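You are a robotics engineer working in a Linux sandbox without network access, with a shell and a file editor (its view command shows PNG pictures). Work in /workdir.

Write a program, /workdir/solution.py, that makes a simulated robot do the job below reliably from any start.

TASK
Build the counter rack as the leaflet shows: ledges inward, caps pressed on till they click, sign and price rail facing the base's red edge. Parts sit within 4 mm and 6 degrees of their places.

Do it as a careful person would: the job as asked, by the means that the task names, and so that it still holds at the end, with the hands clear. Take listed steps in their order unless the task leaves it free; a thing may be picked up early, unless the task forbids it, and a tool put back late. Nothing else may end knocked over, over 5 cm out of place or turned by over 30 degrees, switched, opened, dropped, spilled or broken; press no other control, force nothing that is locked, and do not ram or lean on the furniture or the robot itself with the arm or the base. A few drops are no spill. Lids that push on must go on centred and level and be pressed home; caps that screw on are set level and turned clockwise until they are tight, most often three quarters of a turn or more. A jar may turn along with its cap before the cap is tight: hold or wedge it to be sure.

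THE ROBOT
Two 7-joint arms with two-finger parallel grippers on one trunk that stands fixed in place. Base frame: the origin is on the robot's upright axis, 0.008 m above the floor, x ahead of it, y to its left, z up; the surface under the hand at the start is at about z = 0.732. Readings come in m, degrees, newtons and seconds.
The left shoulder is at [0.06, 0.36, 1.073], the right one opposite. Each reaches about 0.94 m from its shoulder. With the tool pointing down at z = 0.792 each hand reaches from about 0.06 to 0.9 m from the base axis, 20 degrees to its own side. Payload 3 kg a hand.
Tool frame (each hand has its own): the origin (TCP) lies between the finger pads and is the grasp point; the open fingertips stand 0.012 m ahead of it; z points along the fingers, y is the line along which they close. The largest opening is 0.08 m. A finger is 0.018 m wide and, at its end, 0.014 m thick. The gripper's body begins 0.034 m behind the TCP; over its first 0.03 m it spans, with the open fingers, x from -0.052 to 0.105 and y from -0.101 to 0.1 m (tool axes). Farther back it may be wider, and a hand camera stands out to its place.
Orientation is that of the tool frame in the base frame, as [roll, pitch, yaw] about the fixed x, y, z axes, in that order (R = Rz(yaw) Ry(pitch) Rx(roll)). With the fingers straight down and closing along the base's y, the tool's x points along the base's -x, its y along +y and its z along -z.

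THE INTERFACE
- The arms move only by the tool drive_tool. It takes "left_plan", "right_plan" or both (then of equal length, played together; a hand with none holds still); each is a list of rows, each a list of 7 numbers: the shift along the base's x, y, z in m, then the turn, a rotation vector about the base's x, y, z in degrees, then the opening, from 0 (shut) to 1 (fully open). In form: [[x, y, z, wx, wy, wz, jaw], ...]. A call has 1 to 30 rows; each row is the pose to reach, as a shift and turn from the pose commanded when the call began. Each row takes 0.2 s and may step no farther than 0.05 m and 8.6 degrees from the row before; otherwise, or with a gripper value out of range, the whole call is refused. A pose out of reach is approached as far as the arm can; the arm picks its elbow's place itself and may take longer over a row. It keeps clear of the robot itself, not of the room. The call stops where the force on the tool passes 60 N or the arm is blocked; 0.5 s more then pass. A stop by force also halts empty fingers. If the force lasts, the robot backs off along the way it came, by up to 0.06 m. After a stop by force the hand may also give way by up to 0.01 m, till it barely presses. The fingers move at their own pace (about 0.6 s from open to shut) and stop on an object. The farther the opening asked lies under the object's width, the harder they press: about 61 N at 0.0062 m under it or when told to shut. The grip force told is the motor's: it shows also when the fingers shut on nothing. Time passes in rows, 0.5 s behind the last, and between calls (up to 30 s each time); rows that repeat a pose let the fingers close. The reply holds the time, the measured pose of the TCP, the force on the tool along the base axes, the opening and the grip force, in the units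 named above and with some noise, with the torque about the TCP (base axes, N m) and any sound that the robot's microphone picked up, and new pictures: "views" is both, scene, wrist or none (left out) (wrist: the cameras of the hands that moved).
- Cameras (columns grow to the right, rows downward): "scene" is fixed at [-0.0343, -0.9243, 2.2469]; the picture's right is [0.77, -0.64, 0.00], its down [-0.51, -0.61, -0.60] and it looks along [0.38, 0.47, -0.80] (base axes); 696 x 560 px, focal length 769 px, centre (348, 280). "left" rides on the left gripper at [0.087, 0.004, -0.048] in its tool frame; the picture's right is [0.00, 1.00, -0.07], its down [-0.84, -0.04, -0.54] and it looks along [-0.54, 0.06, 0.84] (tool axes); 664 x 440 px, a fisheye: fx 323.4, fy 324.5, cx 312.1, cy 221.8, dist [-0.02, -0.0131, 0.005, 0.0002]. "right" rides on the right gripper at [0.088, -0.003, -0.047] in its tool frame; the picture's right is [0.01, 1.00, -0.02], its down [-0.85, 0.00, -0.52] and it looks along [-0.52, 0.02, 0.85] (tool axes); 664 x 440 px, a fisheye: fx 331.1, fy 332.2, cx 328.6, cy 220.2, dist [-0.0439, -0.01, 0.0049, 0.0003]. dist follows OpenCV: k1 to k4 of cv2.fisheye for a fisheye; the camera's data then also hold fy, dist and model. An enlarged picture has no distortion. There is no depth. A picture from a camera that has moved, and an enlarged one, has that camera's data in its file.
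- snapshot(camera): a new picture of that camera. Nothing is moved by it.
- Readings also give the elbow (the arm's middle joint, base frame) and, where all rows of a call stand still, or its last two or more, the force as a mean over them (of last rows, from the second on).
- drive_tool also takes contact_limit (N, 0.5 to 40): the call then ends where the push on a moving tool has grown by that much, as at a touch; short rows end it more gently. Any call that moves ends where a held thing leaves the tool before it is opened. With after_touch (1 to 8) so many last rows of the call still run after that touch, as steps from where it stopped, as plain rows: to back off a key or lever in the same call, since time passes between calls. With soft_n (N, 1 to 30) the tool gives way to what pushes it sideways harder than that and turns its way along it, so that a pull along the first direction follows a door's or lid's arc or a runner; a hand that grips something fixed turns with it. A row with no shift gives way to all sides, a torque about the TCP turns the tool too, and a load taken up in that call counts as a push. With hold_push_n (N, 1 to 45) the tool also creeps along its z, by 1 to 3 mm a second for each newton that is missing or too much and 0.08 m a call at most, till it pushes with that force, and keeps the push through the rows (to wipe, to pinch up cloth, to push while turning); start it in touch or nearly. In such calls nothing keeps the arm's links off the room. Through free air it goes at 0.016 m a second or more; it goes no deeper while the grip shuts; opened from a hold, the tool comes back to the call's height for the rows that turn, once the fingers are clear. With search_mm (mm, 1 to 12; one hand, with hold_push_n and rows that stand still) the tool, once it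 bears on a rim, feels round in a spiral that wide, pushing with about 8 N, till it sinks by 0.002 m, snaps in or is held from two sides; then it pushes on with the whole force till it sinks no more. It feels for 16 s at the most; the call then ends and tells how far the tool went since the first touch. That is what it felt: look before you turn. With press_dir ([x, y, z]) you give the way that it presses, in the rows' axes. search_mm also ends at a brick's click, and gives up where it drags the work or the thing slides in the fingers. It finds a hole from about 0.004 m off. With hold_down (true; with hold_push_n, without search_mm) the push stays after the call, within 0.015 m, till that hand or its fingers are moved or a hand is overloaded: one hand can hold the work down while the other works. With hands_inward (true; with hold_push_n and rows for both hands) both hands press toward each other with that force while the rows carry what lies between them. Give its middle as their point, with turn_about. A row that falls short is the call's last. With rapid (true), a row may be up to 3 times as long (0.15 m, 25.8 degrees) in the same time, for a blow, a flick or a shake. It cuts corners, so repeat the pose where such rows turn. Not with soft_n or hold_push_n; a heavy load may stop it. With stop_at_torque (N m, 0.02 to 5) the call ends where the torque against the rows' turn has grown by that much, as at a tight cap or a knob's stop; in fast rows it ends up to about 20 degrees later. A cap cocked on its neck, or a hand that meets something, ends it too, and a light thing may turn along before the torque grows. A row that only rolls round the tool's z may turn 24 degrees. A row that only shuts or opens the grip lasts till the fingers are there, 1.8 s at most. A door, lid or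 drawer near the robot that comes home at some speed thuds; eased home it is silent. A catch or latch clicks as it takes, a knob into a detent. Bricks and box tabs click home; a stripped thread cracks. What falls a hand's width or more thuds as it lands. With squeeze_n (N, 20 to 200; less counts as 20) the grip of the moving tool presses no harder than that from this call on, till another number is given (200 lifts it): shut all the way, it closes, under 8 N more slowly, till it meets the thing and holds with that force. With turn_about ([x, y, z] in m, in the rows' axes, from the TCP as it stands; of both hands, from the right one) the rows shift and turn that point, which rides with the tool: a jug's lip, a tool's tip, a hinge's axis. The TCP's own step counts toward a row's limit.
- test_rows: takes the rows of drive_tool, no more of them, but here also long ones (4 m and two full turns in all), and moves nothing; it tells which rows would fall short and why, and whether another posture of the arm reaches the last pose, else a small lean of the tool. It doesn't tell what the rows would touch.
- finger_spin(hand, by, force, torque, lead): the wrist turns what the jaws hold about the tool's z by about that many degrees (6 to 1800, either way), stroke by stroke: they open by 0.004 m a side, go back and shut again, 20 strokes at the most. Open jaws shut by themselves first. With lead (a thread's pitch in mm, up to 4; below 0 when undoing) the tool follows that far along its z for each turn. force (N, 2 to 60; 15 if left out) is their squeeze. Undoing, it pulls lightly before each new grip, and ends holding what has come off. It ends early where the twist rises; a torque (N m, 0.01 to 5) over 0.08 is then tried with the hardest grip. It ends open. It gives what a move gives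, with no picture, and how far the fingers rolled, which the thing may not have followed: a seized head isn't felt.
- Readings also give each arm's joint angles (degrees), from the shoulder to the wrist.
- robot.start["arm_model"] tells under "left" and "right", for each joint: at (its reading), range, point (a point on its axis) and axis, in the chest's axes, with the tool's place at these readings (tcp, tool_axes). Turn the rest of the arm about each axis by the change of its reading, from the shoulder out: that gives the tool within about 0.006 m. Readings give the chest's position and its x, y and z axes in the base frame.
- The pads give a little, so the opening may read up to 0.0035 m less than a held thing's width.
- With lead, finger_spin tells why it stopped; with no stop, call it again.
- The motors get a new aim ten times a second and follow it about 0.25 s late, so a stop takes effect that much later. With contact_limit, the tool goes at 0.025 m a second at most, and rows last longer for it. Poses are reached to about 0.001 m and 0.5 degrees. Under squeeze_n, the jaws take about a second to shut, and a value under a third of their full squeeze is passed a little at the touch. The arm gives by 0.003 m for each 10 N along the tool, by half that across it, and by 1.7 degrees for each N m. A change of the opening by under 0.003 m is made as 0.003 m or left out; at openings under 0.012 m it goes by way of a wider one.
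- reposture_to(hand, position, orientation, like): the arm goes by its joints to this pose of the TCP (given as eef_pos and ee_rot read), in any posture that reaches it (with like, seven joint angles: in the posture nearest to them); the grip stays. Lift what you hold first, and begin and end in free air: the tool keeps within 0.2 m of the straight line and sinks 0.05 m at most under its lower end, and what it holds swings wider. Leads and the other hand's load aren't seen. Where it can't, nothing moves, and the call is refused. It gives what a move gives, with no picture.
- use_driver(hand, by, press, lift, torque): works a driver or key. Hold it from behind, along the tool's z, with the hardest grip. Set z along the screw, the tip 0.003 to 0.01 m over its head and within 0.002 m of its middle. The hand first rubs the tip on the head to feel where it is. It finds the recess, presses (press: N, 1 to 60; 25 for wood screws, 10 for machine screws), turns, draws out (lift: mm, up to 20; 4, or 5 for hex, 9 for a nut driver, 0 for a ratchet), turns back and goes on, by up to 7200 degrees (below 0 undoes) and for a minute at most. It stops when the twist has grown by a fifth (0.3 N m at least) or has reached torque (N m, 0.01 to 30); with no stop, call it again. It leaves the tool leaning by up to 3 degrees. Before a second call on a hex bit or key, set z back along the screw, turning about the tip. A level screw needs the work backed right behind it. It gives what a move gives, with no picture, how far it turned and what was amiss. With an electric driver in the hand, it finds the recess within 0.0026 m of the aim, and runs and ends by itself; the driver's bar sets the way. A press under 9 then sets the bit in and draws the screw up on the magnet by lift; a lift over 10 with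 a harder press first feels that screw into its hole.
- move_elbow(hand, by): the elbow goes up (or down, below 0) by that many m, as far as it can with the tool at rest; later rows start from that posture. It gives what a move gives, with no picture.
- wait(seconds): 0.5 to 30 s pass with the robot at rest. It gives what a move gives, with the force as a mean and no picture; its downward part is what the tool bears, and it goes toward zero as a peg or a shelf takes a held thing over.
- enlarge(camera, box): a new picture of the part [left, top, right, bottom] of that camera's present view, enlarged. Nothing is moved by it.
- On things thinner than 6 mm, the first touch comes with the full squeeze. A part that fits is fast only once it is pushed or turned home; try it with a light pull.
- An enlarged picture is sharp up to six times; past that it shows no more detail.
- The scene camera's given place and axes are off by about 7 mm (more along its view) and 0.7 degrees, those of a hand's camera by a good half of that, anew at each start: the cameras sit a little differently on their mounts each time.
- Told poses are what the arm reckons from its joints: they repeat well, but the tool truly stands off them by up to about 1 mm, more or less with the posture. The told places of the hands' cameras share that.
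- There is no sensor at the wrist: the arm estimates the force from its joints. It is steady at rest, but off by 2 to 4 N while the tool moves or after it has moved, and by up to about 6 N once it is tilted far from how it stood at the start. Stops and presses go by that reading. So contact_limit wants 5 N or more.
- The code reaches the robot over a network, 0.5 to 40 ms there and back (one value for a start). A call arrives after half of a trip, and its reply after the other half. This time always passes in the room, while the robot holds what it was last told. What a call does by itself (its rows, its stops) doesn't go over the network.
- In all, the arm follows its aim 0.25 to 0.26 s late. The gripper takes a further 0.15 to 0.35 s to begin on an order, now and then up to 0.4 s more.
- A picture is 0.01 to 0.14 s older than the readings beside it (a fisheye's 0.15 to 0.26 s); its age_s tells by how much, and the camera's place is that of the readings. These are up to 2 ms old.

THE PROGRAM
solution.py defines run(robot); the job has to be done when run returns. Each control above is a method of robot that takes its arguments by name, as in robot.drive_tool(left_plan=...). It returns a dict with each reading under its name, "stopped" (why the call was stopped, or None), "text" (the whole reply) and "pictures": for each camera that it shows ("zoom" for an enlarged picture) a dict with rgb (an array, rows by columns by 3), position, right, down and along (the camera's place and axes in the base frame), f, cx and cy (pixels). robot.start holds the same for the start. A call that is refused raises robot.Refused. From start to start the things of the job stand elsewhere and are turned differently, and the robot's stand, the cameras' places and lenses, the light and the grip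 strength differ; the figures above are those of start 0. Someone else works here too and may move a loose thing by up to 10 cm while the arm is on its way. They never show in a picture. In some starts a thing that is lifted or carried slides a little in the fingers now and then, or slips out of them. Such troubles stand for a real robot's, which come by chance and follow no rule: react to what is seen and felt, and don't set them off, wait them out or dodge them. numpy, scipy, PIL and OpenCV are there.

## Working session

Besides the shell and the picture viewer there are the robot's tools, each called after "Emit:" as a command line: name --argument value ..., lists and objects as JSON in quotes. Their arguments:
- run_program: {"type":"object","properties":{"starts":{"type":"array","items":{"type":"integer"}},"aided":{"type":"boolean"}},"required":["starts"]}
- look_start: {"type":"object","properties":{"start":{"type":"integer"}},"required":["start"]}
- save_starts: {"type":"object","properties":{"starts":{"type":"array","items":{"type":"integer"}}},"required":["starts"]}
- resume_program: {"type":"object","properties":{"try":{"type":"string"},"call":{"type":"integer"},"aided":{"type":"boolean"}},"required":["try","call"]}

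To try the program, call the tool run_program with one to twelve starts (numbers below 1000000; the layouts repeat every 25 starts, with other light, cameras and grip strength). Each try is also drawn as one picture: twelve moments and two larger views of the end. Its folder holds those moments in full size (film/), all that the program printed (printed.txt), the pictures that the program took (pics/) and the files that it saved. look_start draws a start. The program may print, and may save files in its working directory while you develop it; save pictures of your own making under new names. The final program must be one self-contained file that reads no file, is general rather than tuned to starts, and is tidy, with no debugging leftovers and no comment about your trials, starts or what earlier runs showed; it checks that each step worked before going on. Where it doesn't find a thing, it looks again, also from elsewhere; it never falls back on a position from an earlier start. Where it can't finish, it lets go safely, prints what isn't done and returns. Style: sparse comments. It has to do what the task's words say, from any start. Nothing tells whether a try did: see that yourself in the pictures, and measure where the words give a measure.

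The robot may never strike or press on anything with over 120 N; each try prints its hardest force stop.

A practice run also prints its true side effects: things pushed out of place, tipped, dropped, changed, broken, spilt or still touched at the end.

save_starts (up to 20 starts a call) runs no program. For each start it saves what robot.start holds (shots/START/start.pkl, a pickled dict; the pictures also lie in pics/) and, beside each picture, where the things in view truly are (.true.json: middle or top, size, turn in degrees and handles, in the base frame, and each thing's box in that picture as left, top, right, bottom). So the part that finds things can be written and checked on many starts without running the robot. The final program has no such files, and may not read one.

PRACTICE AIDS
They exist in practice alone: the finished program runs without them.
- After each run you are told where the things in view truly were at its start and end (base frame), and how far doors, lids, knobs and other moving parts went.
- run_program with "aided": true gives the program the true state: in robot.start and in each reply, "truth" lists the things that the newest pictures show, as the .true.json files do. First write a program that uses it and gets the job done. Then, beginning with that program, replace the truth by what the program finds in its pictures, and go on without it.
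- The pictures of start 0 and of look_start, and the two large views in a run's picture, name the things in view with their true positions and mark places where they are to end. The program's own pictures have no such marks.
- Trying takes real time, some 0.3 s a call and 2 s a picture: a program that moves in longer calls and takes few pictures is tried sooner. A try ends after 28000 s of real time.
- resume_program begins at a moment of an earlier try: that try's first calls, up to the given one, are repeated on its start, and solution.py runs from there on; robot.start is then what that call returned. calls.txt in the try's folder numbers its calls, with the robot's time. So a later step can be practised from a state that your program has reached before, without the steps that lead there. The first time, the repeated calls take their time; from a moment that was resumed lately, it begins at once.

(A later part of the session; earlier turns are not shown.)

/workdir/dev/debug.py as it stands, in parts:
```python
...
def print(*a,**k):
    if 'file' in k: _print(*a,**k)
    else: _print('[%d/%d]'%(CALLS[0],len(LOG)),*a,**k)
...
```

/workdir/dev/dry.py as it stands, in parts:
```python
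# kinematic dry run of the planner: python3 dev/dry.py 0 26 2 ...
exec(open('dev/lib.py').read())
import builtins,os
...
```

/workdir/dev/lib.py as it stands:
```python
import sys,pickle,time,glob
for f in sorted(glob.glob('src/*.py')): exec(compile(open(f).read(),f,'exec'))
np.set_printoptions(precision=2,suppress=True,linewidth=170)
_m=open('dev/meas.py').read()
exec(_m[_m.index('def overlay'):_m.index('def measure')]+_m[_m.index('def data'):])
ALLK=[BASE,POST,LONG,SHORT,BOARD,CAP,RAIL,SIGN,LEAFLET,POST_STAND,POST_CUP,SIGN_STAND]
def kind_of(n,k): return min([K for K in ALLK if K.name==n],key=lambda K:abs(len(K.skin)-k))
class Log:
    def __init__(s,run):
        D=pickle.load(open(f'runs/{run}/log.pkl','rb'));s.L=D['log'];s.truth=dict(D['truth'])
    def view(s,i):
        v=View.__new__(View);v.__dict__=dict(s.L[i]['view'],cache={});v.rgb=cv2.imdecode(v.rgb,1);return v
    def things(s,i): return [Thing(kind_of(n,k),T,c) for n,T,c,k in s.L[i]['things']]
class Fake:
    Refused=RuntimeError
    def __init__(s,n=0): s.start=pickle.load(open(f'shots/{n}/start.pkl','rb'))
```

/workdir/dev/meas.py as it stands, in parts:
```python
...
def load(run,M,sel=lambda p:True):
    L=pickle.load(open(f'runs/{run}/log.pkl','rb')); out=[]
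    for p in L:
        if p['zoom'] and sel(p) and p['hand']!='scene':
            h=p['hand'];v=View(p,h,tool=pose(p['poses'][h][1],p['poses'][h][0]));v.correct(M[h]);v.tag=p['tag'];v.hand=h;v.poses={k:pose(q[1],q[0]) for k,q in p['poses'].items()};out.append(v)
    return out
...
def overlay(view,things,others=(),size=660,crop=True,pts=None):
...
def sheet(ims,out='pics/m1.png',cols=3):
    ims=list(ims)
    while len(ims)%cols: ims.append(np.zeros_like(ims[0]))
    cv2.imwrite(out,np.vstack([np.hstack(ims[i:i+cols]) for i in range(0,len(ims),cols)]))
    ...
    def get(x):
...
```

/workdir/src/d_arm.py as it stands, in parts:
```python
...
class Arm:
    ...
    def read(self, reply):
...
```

View /workdir/runs/017_start2/film.png

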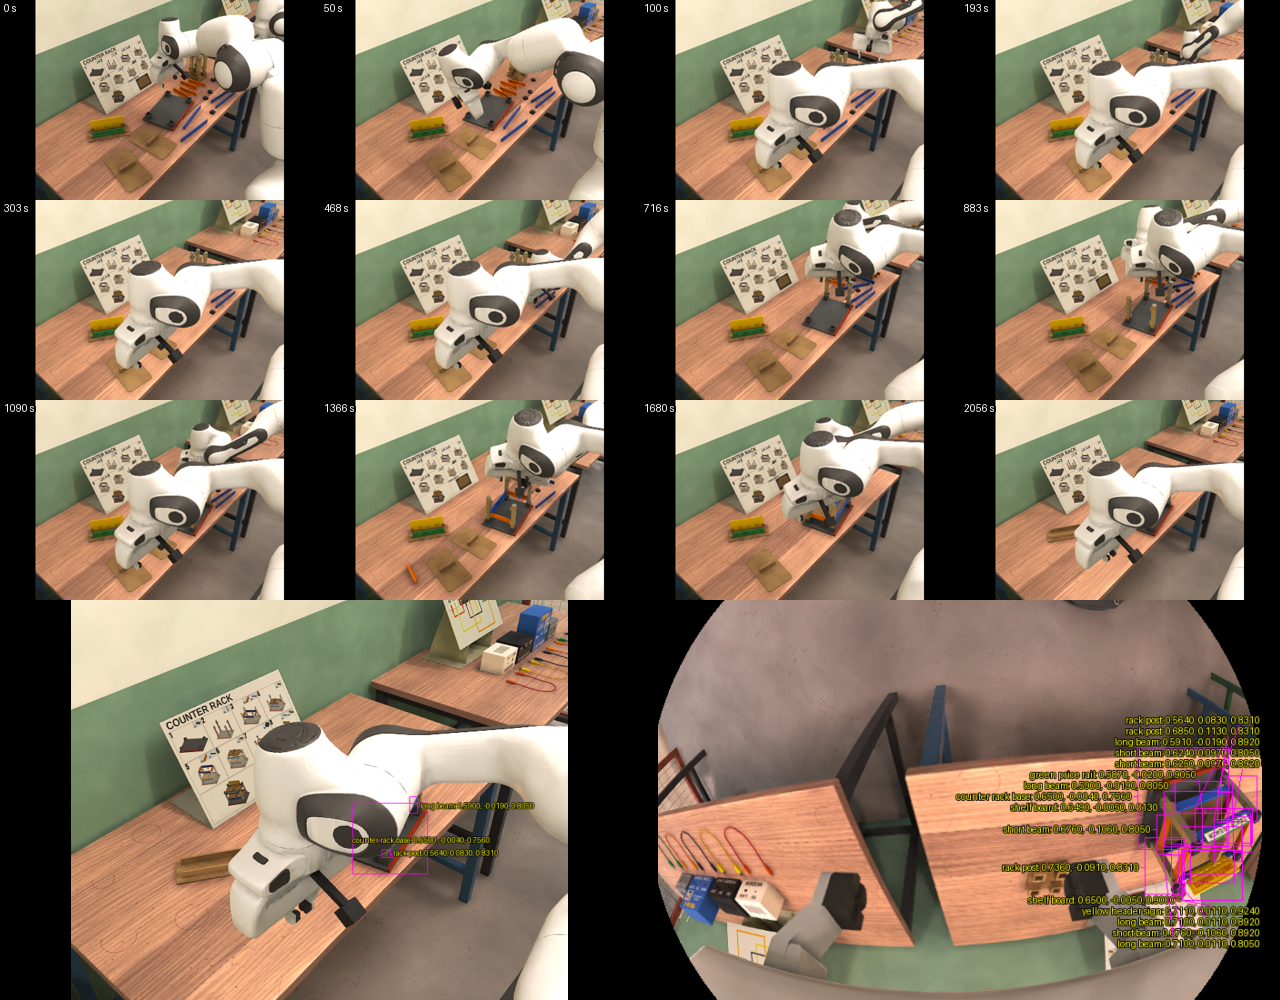

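```bash
cd /workdir && export OMP_NUM_THREADS=1 && cat > dev/show.py <<'EOF'
# python3 dev/show.py [kind] run:i,j run:k ...  -> pics/m1.png
exec(open('dev/lib.py').read())
import os
args=sys.argv[1:];name=None if ':' in args[0] else args.pop(0);ims=[];S=int(os.environ.get('S',440))
for a in args:
    r,ix=a.split(':');L=Log(r.replace('_','_start'))
    for i in map(int,ix.split(',')):
        v=L.view(i);T=L.things(i)
        if name:
            t=min([t for t in T if t.kind.name.startswith(name)],key=lambda t:min(np.linalg.norm(t.centre-p[:3,3]) for p,w in L.L[i]['arms']))
            ims.append(overlay(v,[t],T,S,pts=t.corners))
        else: ims.append(cv2.resize(v.rgb[...,::-1],(S,S),interpolation=cv2.INTER_AREA))
sheet(ims,cols=int(os.environ.get('C',3)))
EOF
python3 dev/show.py 017_2:-1,-2,-3 017_9:-1,-2,-3; for s in 0 2 3 5 6 9; do grep -E "seated (price|sign)" runs/017_start$s/printed.txt | cut -c1-120; done
```

```text
[907/189]    seated sign 0.83 [ 0.32 -0.12 -0.06] [ 3.79 -0.19 -0.05] 0.62
[958/201]    seated sign 0.88 [ 0.48 -0.75  0.82] [ 3.7  -0.03 -0.09] 2.19
[995/208]    seated price rail 0.72 [-1.05  2.76  1.04] [1.69 1.01 0.44] 0.43
[1014/212]    seated price rail 0.81 [0.47 2.26 0.68] [ 0.33  0.07 -0.15] 0.98
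[1014/212]    seated sign 0.9 [ 0.45 -0.58  0.89] [ 3.75 -0.01 -0.17] 2.18
[1314/253]    seated sign 0.92 [-0.08  0.77  0.8 ] [ 3.91 -0.06 -0.27] 0.75
[1343/260]    seated price rail 0.67 [ 1.54 -1.11  5.64] [ 3.47 -0.11 -0.07] 0.6
[1364/264]    seated price rail 0.89 [0.16 0.7  0.79] [-3.47 -0.01  0.36] 1.18
[1364/264]    seated sign 0.72 [-0.12  1.28  0.48] [ 4.95  0.06 -0.1 ] 1.95
[893/175]    seated sign 0.89 [-0.37  0.69  0.41] [ 3.65 -0.1  -0.16] 0.6
[926/182]    seated price rail 0.87 [-0.08  0.89  1.21] [-2.84  0.02 -0.05] 0.46
[945/186]    seated price rail 0.84 [-0.26  0.67  0.74] [-3.05 -0.03  0.13] 1.59
[945/186]    seated sign 0.92 [ 0.35 -0.37  0.74] [ 3.57 -0.04 -0.19] 2.3
[1143/233]    seated sign 0.91 [0.46 0.93 0.83] [ 3.82 -0.02 -0.03] 0.73
[1174/240]    seated price rail 0.79 [0.22 1.41 1.13] [-0.99  0.31  0.1 ] 0.6
[1193/244]    seated price rail 0.85 [0.23 0.5  0.62] [-3.47 -0.01  0.01] 1.45
[1193/244]    seated sign 0.93 [0.7  1.42 0.74] [ 5.8   0.   -0.13] 2.1
[930/190]    seated sign 0.82 [-0.43  1.43  0.41] [ 3.81 -0.   -0.18] 0.66
[959/197]    seated price rail 0.62 [0.61 0.6  4.41] [ 4.8  -2.31 -1.7 ] 0.44
[976/201]    seated price rail 0.73 [0.84 1.92 0.73] [-0.67 -0.02  0.14] 0.62
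[976/201]    seated sign 0.79 [-0.11  1.05  0.68] [ 3.74  0.01 -0.01] 2.0
[1017/200]    seated sign 0.87 [0.43 0.82 0.3 ] [ 3.98 -0.04  0.4 ] 0.63
[1069/212]    seated sign 0.88 [0.43 0.9  1.05] [ 3.94 -0.03  0.41] 1.52
[1112/220]    seated price rail 0.67 [-1.27  3.01  1.22] [ 1.99 -0.15 -0.17] 0.44
[1130/224]    seated price rail 0.75 [0.71 2.   1.12] [ 0.37  0.01 -0.03] 1.05
[1130/224]    seated sign 0.84 [1.45 0.29 0.95] [3.85 0.03 0.43] 2.05
```

View /workdir/pics/m1.png

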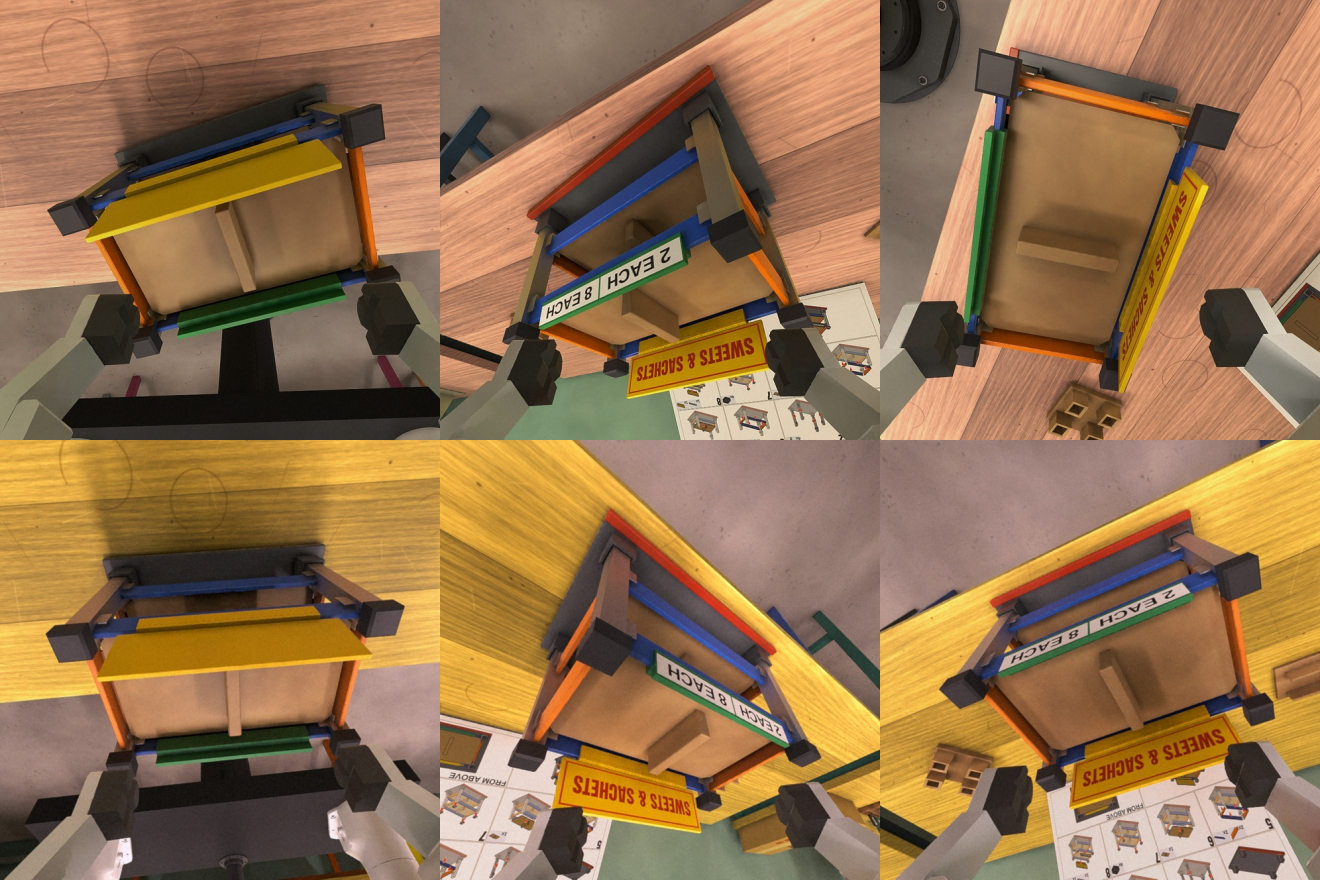

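```bash
cd /workdir && export OMP_NUM_THREADS=1 && cat > /tmp/t.py <<'EOF'
import pickle,numpy as np
for s in (5,2,3):
    D=pickle.load(open(f'runs/017_start{s}/log.pkl','rb'));last=None;out=[]
    for c,t in D['truth']:
        m=[x for x in t if 'sign' in x['name']]
        if m and m[0]['centre']!=last: last=m[0]['centre'];out.append((c,{k:v for k,v in m[0].items() if k not in('name','box')}))
    for o in out[-5:]: print(s,str(o)[:260])
    print([ (x['name'][:6],x['centre']) for x in D['truth'][-1][1] if 'base' in x['name'] or 'long' in x['name'] or 'rail' in x['name']])
EOF
python3 /tmp/t.py; sed -n '/^\[113[0-9]/p;/^\[114[0-3]/p;/^\[116[0-9]/p;/^\[117[0-4]/p' runs/017_start5/printed.txt | cut -c1-150;  S=660 C=2 python3 dev/show.py sign 017_5:-1,-2,-3,-4
```

```text
5 (1130, {'centre': [0.709, 0.052, 0.991], 'size': [0.173, 0.012, 0.067], 'yaw': -84.0, 'tilt': 0, 'foot_top_z': [0.958, 1.025]})
5 (1131, {'centre': [0.709, 0.052, 0.965], 'size': [0.173, 0.012, 0.067], 'yaw': -84.0, 'tilt': 0, 'foot_top_z': [0.931, 0.998]})
5 (1136, {'centre': [0.708, 0.052, 0.965], 'size': [0.173, 0.012, 0.067], 'yaw': -83.0, 'tilt': 0, 'foot_top_z': [0.931, 1.0]})
5 (1138, {'centre': [0.709, 0.051, 0.947], 'size': [0.173, 0.012, 0.067], 'yaw': -83.0, 'tilt': 0, 'foot_top_z': [0.913, 0.98]})
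5 (1139, {'centre': [0.707, 0.051, 0.947], 'size': [0.173, 0.012, 0.067], 'yaw': -83.0, 'tilt': 4, 'foot_top_z': [0.913, 0.981]})
[('green ', [0.57, 0.036, 0.926]), ('counte', [0.639, 0.045, 0.77]), ('long b', [0.704, 0.052, 0.821]), ('long b', [0.575, 0.037, 0.821]), ('long b', [0.575, 0.037, 0.913]), ('long b', [0.704, 0.052, 0.913])]
2 (1303, {'centre': [0.714, 0.012, 0.968], 'size': [0.164, 0.011, 0.063], 'yaw': -76.0, 'tilt': 0, 'foot_top_z': [0.936, 0.999]})
2 (1304, {'centre': [0.714, 0.012, 0.942], 'size': [0.164, 0.011, 0.063], 'yaw': -76.0, 'tilt': 0, 'foot_top_z': [0.91, 0.973]})
2 (1309, {'centre': [0.714, 0.012, 0.924], 'size': [0.164, 0.011, 0.063], 'yaw': -76.0, 'tilt': 1, 'foot_top_z': [0.892, 0.956]})
2 (1310, {'centre': [0.713, 0.011, 0.924], 'size': [0.164, 0.011, 0.063], 'yaw': -76.0, 'tilt': 4, 'foot_top_z': [0.892, 0.956]})
2 (1338, {'centre': [0.711, 0.011, 0.924], 'size': [0.164, 0.011, 0.063], 'yaw': -76.0, 'tilt': 8, 'foot_top_z': [0.891, 0.956]})
[('green ', [0.587, -0.02, 0.905]), ('counte', [0.65, -0.004, 0.756]), ('long b', [0.59, -0.019, 0.805]), ('long b', [0.71, 0.011, 0.892]), ('long b', [0.71, 0.011, 0.805]), ('long b', [0.591, -0.019, 0.892])]
3 (882, {'centre': [0.703, 0.026, 0.947], 'size': [0.167, 0.011, 0.065], 'yaw': -90.0, 'tilt': 0, 'foot_top_z': [0.914, 0.979]})
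3 (885, {'centre': [0.703, 0.026, 0.948], 'size': [0.167, 0.011, 0.065], 'yaw': -90.0, 'tilt': 0, 'foot_top_z': [0.915, 0.98]})
3 (887, {'centre': [0.703, 0.026, 0.947], 'size': [0.167, 0.011, 0.065], 'yaw': -90.0, 'tilt': 0, 'foot_top_z': [0.915, 0.98]})
3 (888, {'centre': [0.703, 0.026, 0.929], 'size': [0.167, 0.011, 0.065], 'yaw': -90.0, 'tilt': 0, 'foot_top_z': [0.896, 0.961]})
3 (889, {'centre': [0.702, 0.026, 0.929], 'size': [0.167, 0.011, 0.065], 'yaw': -90.0, 'tilt': 4, 'foot_top_z': [0.896, 0.962]})
[('green ', [0.568, 0.026, 0.909]), ('counte', [0.635, 0.026, 0.758]), ('long b', [0.572, 0.025, 0.896]), ('long b', [0.698, 0.026, 0.808]), ('long b', [0.698, 0.026, 0.896]), ('long b', [0.572, 0.026, 0.808])]
[1131/229]    leg 0 [-0.49  0.37  0.24] [ 0.31  0.14 -0.37] [-0.4 -1.3 -0.3]
[1134/231]    track 0.76 0.85 [-0.26 -0.15] 0.02 0.01
[1134/231]    grip 0.93 [0.91 0.93] [-0.19  0.01  0.36] [0.09 0.   0.08]
[1138/231]    leg 1 [ 0.31 -0.24  1.2 ] [-0.07  0.14  0.07] [-1.   0.1  3.5]
[1143/233]    seated sign 0.91 [0.46 0.93 0.83] [ 3.82 -0.02 -0.03] 0.73
[1143/233]    costs [[0.5]]
[1143/233] take price rail left [0.8  0.4  0.78] 0 [ 0.   -3.84 30.37] [ 0.    0.07 -1.  ]
[1161/236]    leg 0 [-0.15 -0.05  0.27] [-0.02  0.31 -0.08] [-0.2 -1.2  0.1]
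[1164/238]    track 0.85 0.79 [0.07 0.92] 0.15 0.01
[1164/238]    slid? 0.85
[1164/238]    grip 0.84 [0.95 0.74] [ 0.93 -0.   -0.46] [ 0.08 -0.01 -0.05]
[1169/238]    leg 1 [0.21 0.19 0.84] [ 0.1 -0.  -0.3] [-0.3 -1.   1. ]
[1174/240]    seated price rail 0.79 [0.22 1.41 1.13] [-0.99  0.31  0.1 ] 0.6
```

View /workdir/pics/m1.png

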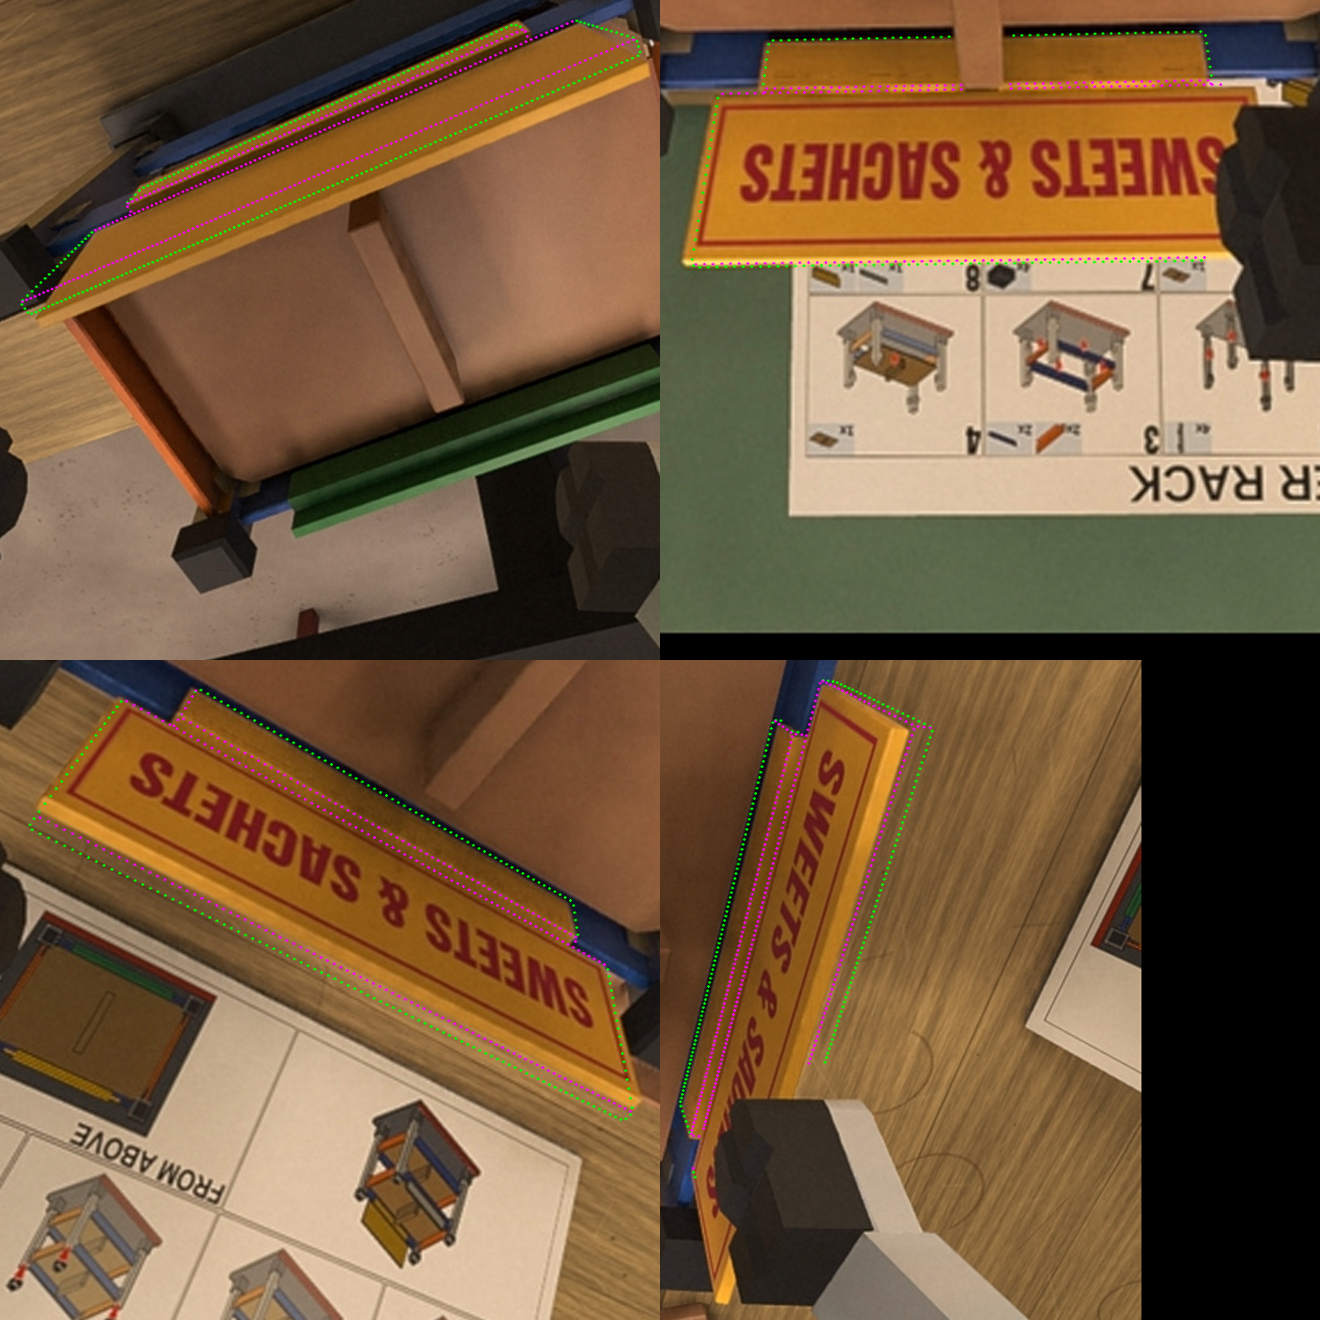

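```bash
cd /workdir && cat > dev/tilt.py <<'EOF'
import pickle,sys,glob
for d in sorted(glob.glob(f'runs/{sys.argv[1]}_start*')):
    D=pickle.load(open(d+'/log.pkl','rb'));out={}
    for c,t in D['truth']:
        for x in t:
            if 'sign' in x['name'] or 'rail' in x['name']:
                o=out.setdefault(x['name'][-4:],[])
                if not o or o[-1][1]!=x.get('tilt'): o.append((c,x.get('tilt')))
    last=max(D['truth'][-30:],key=lambda k:(len(k[1]),k[0]))[1]
    print(d[5:],{k:' '.join('%d:%s'%p for p in v[-int(sys.argv[2]):]) for k,v in out.items()},' '.join(x['name'].split()[-2][:2]+str(x.get('tilt')) for x in sorted(last,key=lambda x:x['centre'][2]) if x.get('tilt')))
EOF
python3 dev/tilt.py 017 9; sed -n '/^133[3-9] /p;/^134[0-1] /p' runs/017_start2/trace.txt | cut -c1-190; sed -n '/^\[13[23][0-9]/p' runs/017_start2/printed.txt | cut -c1-150
```

```text
017_start0 {'sign': '1:0 884:9 885:17 886:19 887:23 888:2 891:1 901:0 903:3', 'rail': '884:9 885:0 969:9 972:4 973:0 980:1 989:0 991:4 992:3'} lo3 sh2 lo3 sh3 lo3 sh3 sh3 lo3 pr3 he3
017_start10 {'sign': '1:0', 'rail': '1:0'} sh3 sh3 lo4 lo4 lo4 lo4 sh3 sh3
017_start2 {'sign': '1:0 1292:12 1293:0 1308:1 1310:4 1338:8', 'rail': '1:0 1339:4'} lo4 sh4 lo4 sh3 lo4 sh4 sh3 lo4 pr4 he8
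017_start3 {'sign': '1:0 866:7 869:4 870:1 872:0 889:4 921:3 922:4', 'rail': '1:0 903:3 905:4 906:1 907:0 912:1 920:0 921:1 922:3'} lo4 sh3 lo4 sh3 lo3 sh3 sh3 lo4 pr3 he4
017_start5 {'sign': '1:0 1112:2 1113:5 1115:1 1116:6 1127:0 1139:4 1169:6', 'rail': '1:0 1151:3 1154:2 1155:0 1170:3'} lo4 lo4 sh3 sh3 sh3 lo3 lo4 sh3 pr3 he6
017_start6 {'sign': '1:0 905:6 906:7 908:4 909:0 918:1 919:0 926:4', 'rail': '1:0 939:2 942:1 953:0 955:4'} lo4 sh4 sh3 lo4 ra1 lo4 sh3 lo4 sh4 pr4 he4
017_start9 {'sign': '1:0 993:10 994:18 995:20 996:24 997:1 1001:0 1013:4', 'rail': '993:2 994:0 1083:9 1087:10 1088:7 1090:2 1093:1 1105:0 1108:4'} lo4 lo4 sh4 sh3 sh4 lo4 lo4 sh4 pr4 he4
1333 drive_tool 2002.9 drive_arms left [0.5787, -0.0083, 0.9398] [1.7, 0.0, -0.3] 0.0043 
1334 wait 2003.9 look_together left [0.5787, -0.0084, 0.9403] [1.8, -0.3, 0.0] 0.0043 
1337 drive_tool 2006.8 drive_arms left [0.5787, -0.0084, 0.9403] [1.9, -0.2, 0.2] 0.0043 
1338 drive_tool 2008.3 drive_arms left [0.5788, -0.0086, 0.9218] [1.8, 0.9, 1.5] 0.0043 
1339 drive_tool 2009.4 drive_arms left [0.5787, -0.0085, 0.9217] [1.9, 0.8, 0.3] 0.0132 
1340 drive_tool 2011.7 drive_arms left [0.5785, -0.0082, 0.9667] [0.8, -0.1, -2.2] 0.0132 
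1341 wait 2012.7 look_together left [0.5785, -0.0082, 0.9665] [0.8, -0.1, -2.0] 0.0132 
[1322/254]    width 4.3 4.8
[1323/254] mount price rail left
[1331/256]    track 0.81 0.81 [-0.15 -0.87] 0.11 0.04
[1331/256]    slid? 0.82
[1331/256]    grip 0.80 [0.84 0.74] [-0.62  0.21  0.6 ] [ 0.05 -0.13  0.02]
[1333/256]    leg 0 [-0.16 -0.09 -0.73] [-0.14 -0.13  0.06] [ 1.7  0.  -0.3]
[1336/258]    track 0.83 0.82 [-0.12  0.31] 0.05 0.02
[1336/258]    slid? 0.86
[1336/258]    grip 0.85 [0.88 0.8 ] [ 0.41 -0.1  -0.02] [ 0.22 -0.14  0.02]
[1338/258]    leg 1 [0.17 0.1  0.28] [-0.36 -0.17  0.15] [1.8 0.9 1.5]
```

```bash
cd /workdir && export OMP_NUM_THREADS=1 && S=300 C=4 python3 dev/show.py 017_10:235,240,241,242 017_5:157,158,159,160 017_5:190,191,192,193; sed -n '/^\[10[78][0-9]/p;/^\[11[0-7][0-9]/p' runs/017_start10/printed.txt | grep -v seated | cut -c1-150; grep -v -e '^$' -e seated runs/017_start10/printed.txt | tail -12 | cut -c1-150
```

```text
[1070/233]   HEARD ['heard: snap']
[1070/233]    pressed True [-1.7  1.8 13.1] 0.654241208127293
[1076/235]    costs [[0.7]]
[1076/235] take cap right [ 0.69 -0.27  0.74] 0 [-0.   -1.81 17.38] [ 0.    0.26 -0.97]
[1080/236]    confirm cap 0.15 [-0.92 -2.05] 1.11
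[1080/236] Setback: a cap is not where it was
[1110/243]    hunt cap 0.87 -0.17 [ 0.69 -0.25  0.74] 178 low -2.6
[1110/243]    confirm sign 0.78 [0.02 0.29] 0.41
[1125/247]    rack 0.72 [-0.4   0.06] 0.04
[1125/247]    costs [[99]]
[1125/247] take cap right [ 0.69 -0.25  0.74] 178 [ 1.81 -0.12 -4.58] [-0.26  0.01  0.97]
[1130/248]    confirm cap 0.91 [-0.07  0.31] 0.86
[1133/248]    width 22.0 22.5
[1136/249]    grip 0.97 [0.97] [ 1.62 -0.12 -1.83] [ 0.31 -0.24 -0.11]
[1136/249] pass [0.64 0.24 1.07] [-0.02  0.99 -0.17] [ 0.  -1.  -0.1] [ 0.   0.  15.2]
[1145/251]    grip 0.92 [0.85 0.94] [-1.3   0.49  1.59] [-0.1  -2.56  0.36]
[1150/251]    width 22.0 22.4 [2.3 5.4 2.6]
[1156/251] mount cap 3 left
[1165/253]    track 0.74 0.84 [-0.09  0.83] 0.05 0.12
[1165/253]    slid? 0.86
[1165/253]    grip 0.85 [0.88 0.76] [ 0.22  0.08 -0.07] [ 0.07  2.92 -0.05]
[1167/253]    leg 0 [ 0.56 -0.1  -0.28] [-0.37 -0.15 -0.17] [ 1.6 -0.6 -0.9]
[1170/255]    track 0.77 0.85 [-0.21 -0.14] 0.02 0.11
[1170/255]    slid? 0.91
[1170/255]    grip 0.83 [0.89 0.69] [-0.2  -0.06 -0.22] [ 0.17  2.01 -0.13]
[1172/255]    touch [ 0.5 -0.2  1.5] [ 0.07 -0.12  9.14]
[1173/255]    leg 1 [-0.31  0.26  9.24] [-0.01  0.19  0.03] [-0.2 -1.2  0.8]
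[1174/255] Setback: the cap 3 does not go in
[1505/335]    track 0.75 0.80 [-0.13  0.18] 0.0 0.13
[1505/335]    grip 0.94 [0.9  0.91] [-0.03  0.29 -0.09] [-0.05  0.07  0.06]
[1508/335]    touch [-1.2 -1.2  1.8] [1.01 0.19 9.04]
[1509/335]    leg 1 [0.08 0.22 9.34] [ 0.06 -0.02 -0.03] [ 1.1 -1.   0. ]
[1510/335] Setback: the cap 3 does not go in
[1526/339]    rack 0.74 [ 0.63 -0.3 ] 0.04
[1526/339] set down cap [0.71 0.2 ] 0
[1531/340]    grip 0.94 [0.94] [ 0.68 -0.25 -0.63] [ 0.01 -0.23 -0.01]
[1537/341]    confirm cap 0.7 [-2.77 -1.81] 0.1
[1541/341] Not done: cap 3, sign, price rail
 
real 2085 cpu 266 mem 430
```

View /workdir/pics/m1.png

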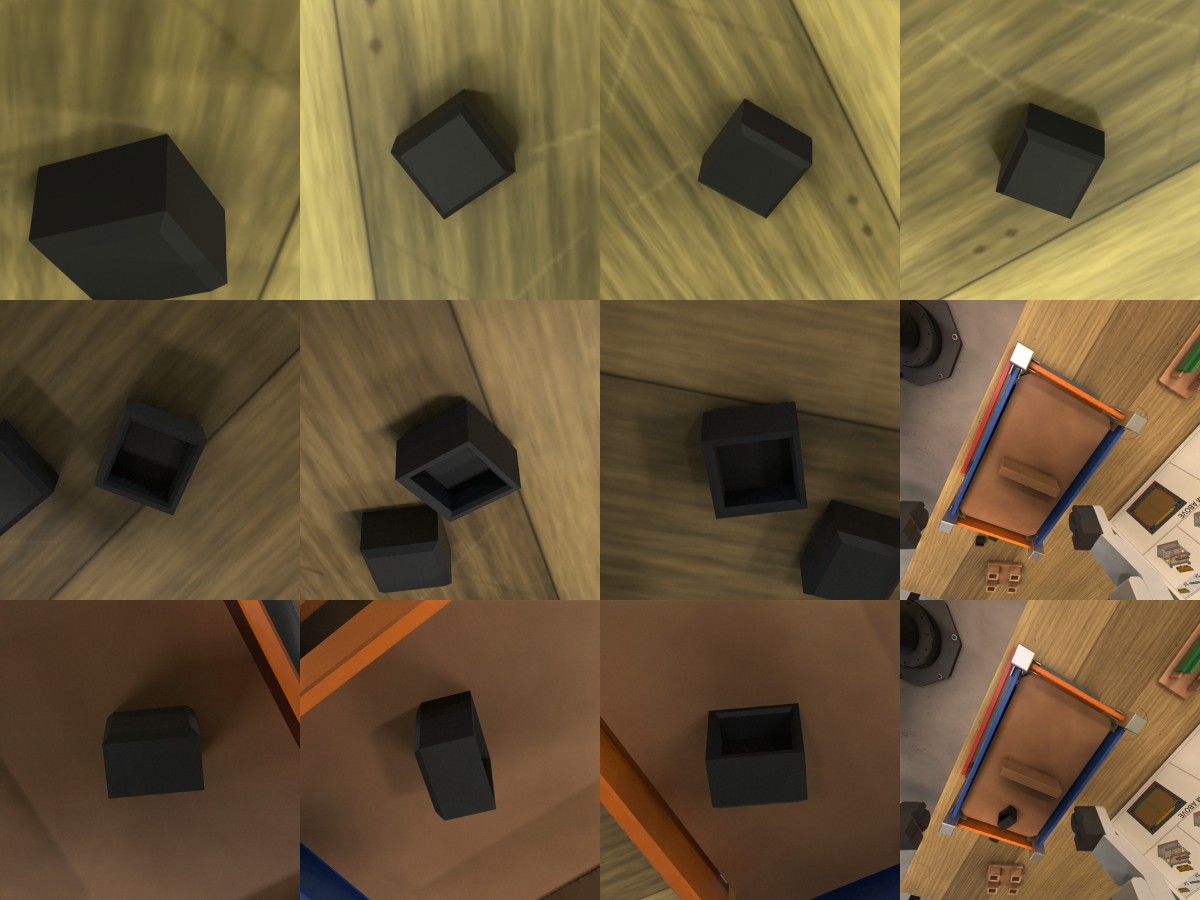

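```bash
cd /workdir && cat > dev/p.sh <<'EOF'
# sh dev/p.sh 017_0 from to [t]: printed lines between two call numbers (t: trace too)
d=runs/$(echo $1 | sed 's/_/_start/')
( awk -F'[[/]' -v a=$2 -v b=$3 '$2>=a && $2<=b {print $2, $0}' $d/printed.txt | grep -v seated; [ -n "$4" ] && awk -v a=$2 -v b=$3 '$1>=a && $1<=b {$2="";$3="";$4="";print $1,$0}' $d/trace.txt ) | sort -s -n -k1,1 | cut -d' ' -f2- | cut -c1-${W:-140}
EOF
sh dev/p.sh 017_0 278 345 | grep -v track; echo; sh dev/p.sh 017_2 590 675| grep -v track; echo; sh dev/p.sh 017_5 330 368| grep -v track; echo; sh dev/p.sh 017_0 590 602 t;  sh dev/p.sh 017_10 404 416 t | tail -9; sh dev/p.sh 017_10 450 461 t | tail -9;  sh dev/p.sh 017_10 395 540 | grep -E "take|width|grip"
```

```text
[281/60]    costs [[2.0, 2.0], [2.0, 2.0], [2.0, 2.0], [2.0, 2.0]]
[281/60] take short beam right [ 0.73 -0.41  0.74] 0 [-40.11   0.    25.38] [-0.42  0.   -0.91]
[288/61]    confirm short beam 0.98 [-0.13  0.21] 0.05
[291/61]    width 3.9 5.0
[292/61] mount lower right beam right
[298/63]    grip 0.92 [0.87 0.93] [ 0.69 -0.08 -0.35] [0.   0.22 0.  ]
[302/63]    leg 0 [-0.09  0.01 -0.01] [ 0.36 -0.08  0.01] [-0.2  0.4  2.2]
[305/65]    slid? 0.92
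[305/65]    grip 0.92 [0.77 0.7 ] [ 1.11  0.16 -3.21] [ 0.14  2.41 -0.02]
[308/65]    leg 1 [ 0.33 -0.42  0.11] [ 0.15 -0.27  0.17] [ 1.8 -0.7 -0.8]
[309/65]    touch [0.8 0.3 0.9] [ 0.47 -0.11  9.02]
[310/65]    leg 2 [ 1.11 -0.02  9.07] [-0.03 -0.07  0.15] [ 0.2 -0.4 -0.1]
[311/65] Setback: the lower right beam does not go in
[328/69]    rack 0.76 [-0.06  3.79] 0.85
[328/69] mount lower left beam right
[335/71]    slid? 0.89
[335/71]    grip 0.87 [0.96 0.73] [-2.27  0.1   2.6 ] [ 0.09 -1.47  0.1 ]
[339/71]    leg 0 [ 0.18 -0.55  0.23] [ 0.03  0.18 -0.23] [-1.3  1.3  0.6]
[342/73]    slid? 0.91
[342/73]    grip 0.91 [0.96 0.79] [-0.56 -0.07  0.75] [0.05 0.44 0.03]
[344/73]    leg 1 [ 0.57 -0.17  0.32] [ 0.07 -0.08 -0.16] [-0.4 -0.7 -1.3]
[345/73]    leg 2 [ 0.52 -0.06  0.15] [ 0.07  0.02 -0.16] [-0.9  1.5  1. ]

[591/112]    slid? 0.88
[591/112]    grip 0.84 [0.88 0.66] [-1.13  0.07  0.92] [ 0.12 -0.45 -0.01]
[593/112]    leg 1 [ 0.07 -0.37 -0.1 ] [-0.18  0.18 -0.08] [-2.2  0.   0. ]
[594/112]    leg 2 [ 0.03 -0.56  0.  ] [-0.18  0.18 -0.08] [-1.9  0.4  0. ]
[599/114]    costs [[2.7], [2.6], [2.6]]
[599/114] take short beam right [ 0.71 -0.56  0.75] 0 [36.04  0.   24.84] [ 0.34 -0.   -0.94]
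[605/115]    confirm short beam 0.94 [-0.04  0.36] 0.05
[608/115]    width 4.1 4.8
[609/115] mount lower right beam right
[616/117]    grip 0.88 [0.84 0.89] [ 1.36 -0.13 -0.17] [ 0.05 -0.16 -0.01]
[619/117]    leg 0 [0.14 0.24 0.49] [ 0.02  0.13 -0.07] [0.  0.2 1.8]
[622/119]    grip 0.95 [0.96 0.88] [-0.07  0.47 -0.45] [ 0.    0.2  -0.11]
[624/119]    touch [ 0.4 -2.2  1.8] [ 2.3  -8.19  0.7 ]
[625/119]    leg 1 [ 0.33 -8.27  0.78] [-0.49  0.14 -0.29] [-0.2 -2.6  2. ]
[626/119] Setback: the lower right beam does not go in
[643/123]    rack 0.87 [-0.24  0.18] 0.0
[643/123] mount lower right beam right
[652/125]    slid? 0.9
[652/125]    grip 0.90 [0.95 0.53] [-0.8  -0.22  1.01] [0.23 6.66 0.05]
[656/125]    leg 0 [-0.32  0.69 -0.04] [0.21 0.08 0.04] [ 0.1 -0.6  3.7]
[659/127]    grip 0.93 [0.9  0.92] [ 0.28  0.17 -0.19] [-0.09  2.94 -0.1 ]
[660/127] Setback: the lower right beam has shifted in the fingers
[672/129]   HEARD ['heard: thud']
[672/129] Setback: a short beam slipped out of the fingers

[330/64]    leg 1 [ 0.13 -0.35 -0.27] [-0.12  0.03  0.18] [ 1.1 -1.  -0.2]
[335/66]    costs [[5.0, 4.9], [99.0, 99.0], [99.0, 99.0], [5.0, 4.9]]
[335/66] take short beam right [ 0.72 -0.43  0.76] 0 [-43.27   0.    30.47] [-0.5   0.   -0.87]
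[340/67]    confirm short beam 0.95 [0.11 0.45] 0.0
[344/67]    width 3.9 5.1
[345/67] mount lower right beam right
[350/69]    grip 0.96 [0.94 0.93] [0.03 0.14 0.52] [-0.04 -0.15 -0.03]
[355/69]    leg 0 [-0.27  0.13 -0.16] [ 0.04  0.13 -0.14] [ 1.  -1.1  1.9]
[358/71]    grip 0.95 [0.93 0.83] [-1.07 -0.13 -0.57] [ 0.09  0.27 -0.05]
[360/71]    touch [ 0.8 -1.6  1.6] [ 1.14 -9.38 -0.11]
[361/71]    leg 1 [-0.3  -0.65 -0.48] [-0.02  0.1   0.03] [ 0.9 -1.8  0.8]
[362/71]    leg 2 [-0.02 -0.47  0.19] [-0.02 -0.    0.03] [ 1.  -0.9  1.3]
[367/73]    costs [[99.0], [99.0], [4.9]]
[367/73] take short beam right [ 0.73 -0.5   0.76] 0 [-43.27   0.    30.47] [-0.5   0.   -0.87]

590    right [0.5248, -0.2198, 1.0141] [-0.1, -1.9, -0.9] 0.0129
591    right [0.4524, -0.385, 1.0569] [-1.4, 0.4, 0.7] 0.0129
592    right [0.38, -0.5498, 1.0998] [1.4, -0.3, -0.5] 0.0129
593    right [0.38, -0.5497, 1.1003] [2.3, -1.1, -0.5] 0.0129 right hand out of reach, approached as far as the arm can: row 1
594    left [0.4643, 0.0205, 1.0233] [-3.1, 1.1, -1.4] 0.0796
595    left [0.5269, -0.1482, 0.8811] [-0.5, 0.9, -0.6] 0.0796
596    left [0.5255, -0.1497, 0.8815] [-0.1, 1.0, -0.7] 0.0796 left hand out of reach, approached as far as the arm can: row 1
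597    left [0.5265, -0.1489, 0.8018] [-0.3, -0.7, -2.5] 0.0796
598    left [0.5266, -0.1487, 0.8014] [-0.2, -0.6, -2.4] 0.0796
[599/129]    confirm long beam 0.57 [ 1.78 -0.39] 0.06
600    left [0.5282, -0.1495, 0.7857] [-1.4, -0.4, -2.9] 0.0179
601    left [0.5285, -0.1502, 0.7714] [-1.6, -0.8, -2.4] 0.0179 stopped in row 5 (left hand): the force on the tool changed by as much as wa
[602/129] Setback: the fingers missed a long beam
602    left [0.5289, -0.1488, 0.8008] [-1.7, -0.9, -3.8] 0.0179
409    right [0.6633, -0.2478, 0.9156] [-0.2, 1.9, -0.1] 0.0794
410    right [0.6636, -0.2477, 0.7954] [-0.2, 0.6, 0.2] 0.0794
411    right [0.6637, -0.2478, 0.7958] [0.0, 0.6, 0.3] 0.0794
[412/93]    confirm post 0.88 [-0.3 -0.2] 0.03
413    right [0.6641, -0.2478, 0.7799] [0.5, 1.0, -0.4] 0.0378
414    right [0.6634, -0.2473, 0.7802] [-0.4, 1.6, -0.5] 0.0378
415    right [0.6639, -0.2478, 0.7664] [-0.4, 1.2, 0.4] 0.0378 stopped in row 5 (right hand): the force on the tool changed by as much as wa
[416/93] Setback: the fingers missed a post
416    right [0.6625, -0.2482, 0.7962] [0.1, 1.2, -1.8] 0.0378
[454/104] take post right [ 0.66 -0.25  0.75] 90 [-1.94 -1.93 82.74] [0.68 0.68 0.26]
455    right [0.6627, -0.2475, 0.8759] [0.0, 2.1, -1.6] 0.0794
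456    right [0.6631, -0.2477, 0.7958] [0.1, 1.8, -0.4] 0.0794
457    right [0.6631, -0.2477, 0.7959] [0.2, 1.8, -0.5] 0.0794
[458/105]    confirm post 0.94 [-0.29  0.41] 0.0
459    right [0.663, -0.2474, 0.7794] [0.2, 0.6, -0.3] 0.0381
460    right [0.6637, -0.2474, 0.7662] [1.5, 0.5, -0.9] 0.0381 stopped in row 5 (right hand): the force on the tool changed by as much as wa
[461/105] Setback: the fingers missed a post
461    right [0.6617, -0.247, 0.7951] [0.0, -0.2, -1.0] 0.0381
[407/92] take post right [ 0.66 -0.25  0.75] 90 [-1.93 -1.94 82.74] [0.68 0.68 0.26]
[454/104] take post right [ 0.66 -0.25  0.75] 90 [-1.94 -1.93 82.74] [0.68 0.68 0.26]
[503/116] take post right [ 0.66 -0.25  0.75] 90 [ -5.53  -5.55 106.74] [0.68 0.68 0.26]
[511/117]    width 23.4 24.6
[514/118]    grip 0.96 [0.96] [ 0.41 -0.46 -0.44] [-0.03  0.05 -0.19]
[524/120]    grip 0.95 [0.89 0.97] [-0.66  0.48  0.13] [-0.04  0.01 -0.08]
[528/120]    width 17.1 17.4 [2.4 5.1 0.7]
```

```bash
cd /workdir && export OMP_NUM_THREADS=1 && cat > /tmp/t.py <<'EOF'
exec(open('dev/lib.py').read())
L=Log('017_start10');ims=[]
for i in (92,98,99):
    T=L.things(100);v=L.view(i);ims.append(overlay(v,[t for t in T if t.kind.tint],T,440,crop=False))
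L=Log('017_start0')
for i,j in ((63,63),(64,64),(64,65)):
    T=L.things(i);v=L.view(i);t=T[L.L[63]['held']]
    if j==65: t.pose=L.L[63]['arms'][1][0]@L.L[65]['grip']
    ims.append(overlay(v,[t],T,440,pts=t.corners))
sheet(ims)
for c in (292,297,302,304,306,308,309,310,311,312,334,341):
    if c in L.truth: print(c,[(x['name'][:5],x['centre'],x['yaw'],x['tilt'],x['foot_top_z']) for x in L.truth[c] if ('short' in x['name'] and x['centre'][2]>.76) or 'base' in x['name']])
EOF
python3 /tmp/t.py; grep -h confirm runs/017*/printed.txt | awk '{for(i=3;i<=NF;i++) if($i ~ /^[01]\./){print $3,int($i*20)/20;break}}' | sort | uniq -c | awk '{a[$2]=a[$2]" "$3":"$1} END{for(k in a) print k,a[k]}'
```

```text
292 [('count', [0.669, -0.041, 0.753], -95.0, 0, [0.732, 0.775]), ('short', [0.734, -0.407, 0.78], -35.0, 0, [0.767, 0.792])]
297 [('count', [0.669, -0.041, 0.753], -95.0, 0, [0.732, 0.775]), ('short', [0.657, -0.185, 0.955], -6.0, 0, [0.942, 0.967])]
302 [('count', [0.669, -0.041, 0.753], -95.0, 0, [0.732, 0.775]), ('short', [0.657, -0.185, 0.827], -5.0, 0, [0.815, 0.839])]
304 [('count', [0.669, -0.041, 0.753], -95.0, 0, [0.732, 0.775]), ('short', [0.657, -0.185, 0.827], -5.0, 0, [0.815, 0.84])]
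306 [('count', [0.669, -0.041, 0.753], -95.0, 0, [0.732, 0.775]), ('short', [0.657, -0.185, 0.826], -5.0, 3, [0.811, 0.841])]
308 [('count', [0.669, -0.037, 0.753], -94.0, 0, [0.732, 0.775]), ('short', [0.661, -0.151, 0.826], -5.0, 3, [0.81, 0.841])]
309 [('count', [0.669, -0.037, 0.753], -94.0, 0, [0.732, 0.775]), ('short', [0.661, -0.15, 0.822], -5.0, 3, [0.807, 0.837])]
310 [('count', [0.669, -0.037, 0.753], -94.0, 0, [0.732, 0.775]), ('short', [0.662, -0.15, 0.821], -5.0, 3, [0.806, 0.836])]
311 [('count', [0.669, -0.037, 0.753], -94.0, 0, [0.732, 0.775]), ('short', [0.656, -0.185, 0.954], -5.0, 0, [0.942, 0.966])]
312 [('count', [0.669, -0.037, 0.753], -94.0, 0, [0.732, 0.775]), ('short', [0.656, -0.185, 0.954], -5.0, 0, [0.941, 0.966])]
334 [('count', [0.669, -0.037, 0.753], -94.0, 0, [0.732, 0.775]), ('short', [0.68, 0.108, 0.952], 175.0, 2, [0.937, 0.966])]
341 [('count', [0.669, -0.037, 0.753], -94.0, 0, [0.732, 0.775]), ('short', [0.681, 0.108, 0.828], 175.0, 1, [0.815, 0.841])]
cap  0.15:1 0.5:2 0.55:3 0.6:2 0.65:2 0.7:2 0.9:7 0.95:74
board  0.6:3 0.65:1 0.7:2 0.75:4 0.8:4 0.85:9 0.9:7 0.95:2
base  0.75:2 0.8:4 0.85:3 0.9:5
price  0.4:1 0.45:1 0.55:1 0.6:2 0.65:2 0.7:1 0.8:1 0.85:1 0.9:2 0.95:2
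short  0.15:1 0.25:1 0.3:1 0.5:1 0.8:3 0.85:13 0.9:34 0.95:47
long  0.5:1 0.55:1 0.6:1 0.7:1 0.8:6 0.85:11 0.9:47 0.95:47
post  0.8:10 0.85:35 0.9:37 0.95:33
sign  0.7:1 0.75:3 0.8:1 0.85:4 0.9:3 0.95:2
```

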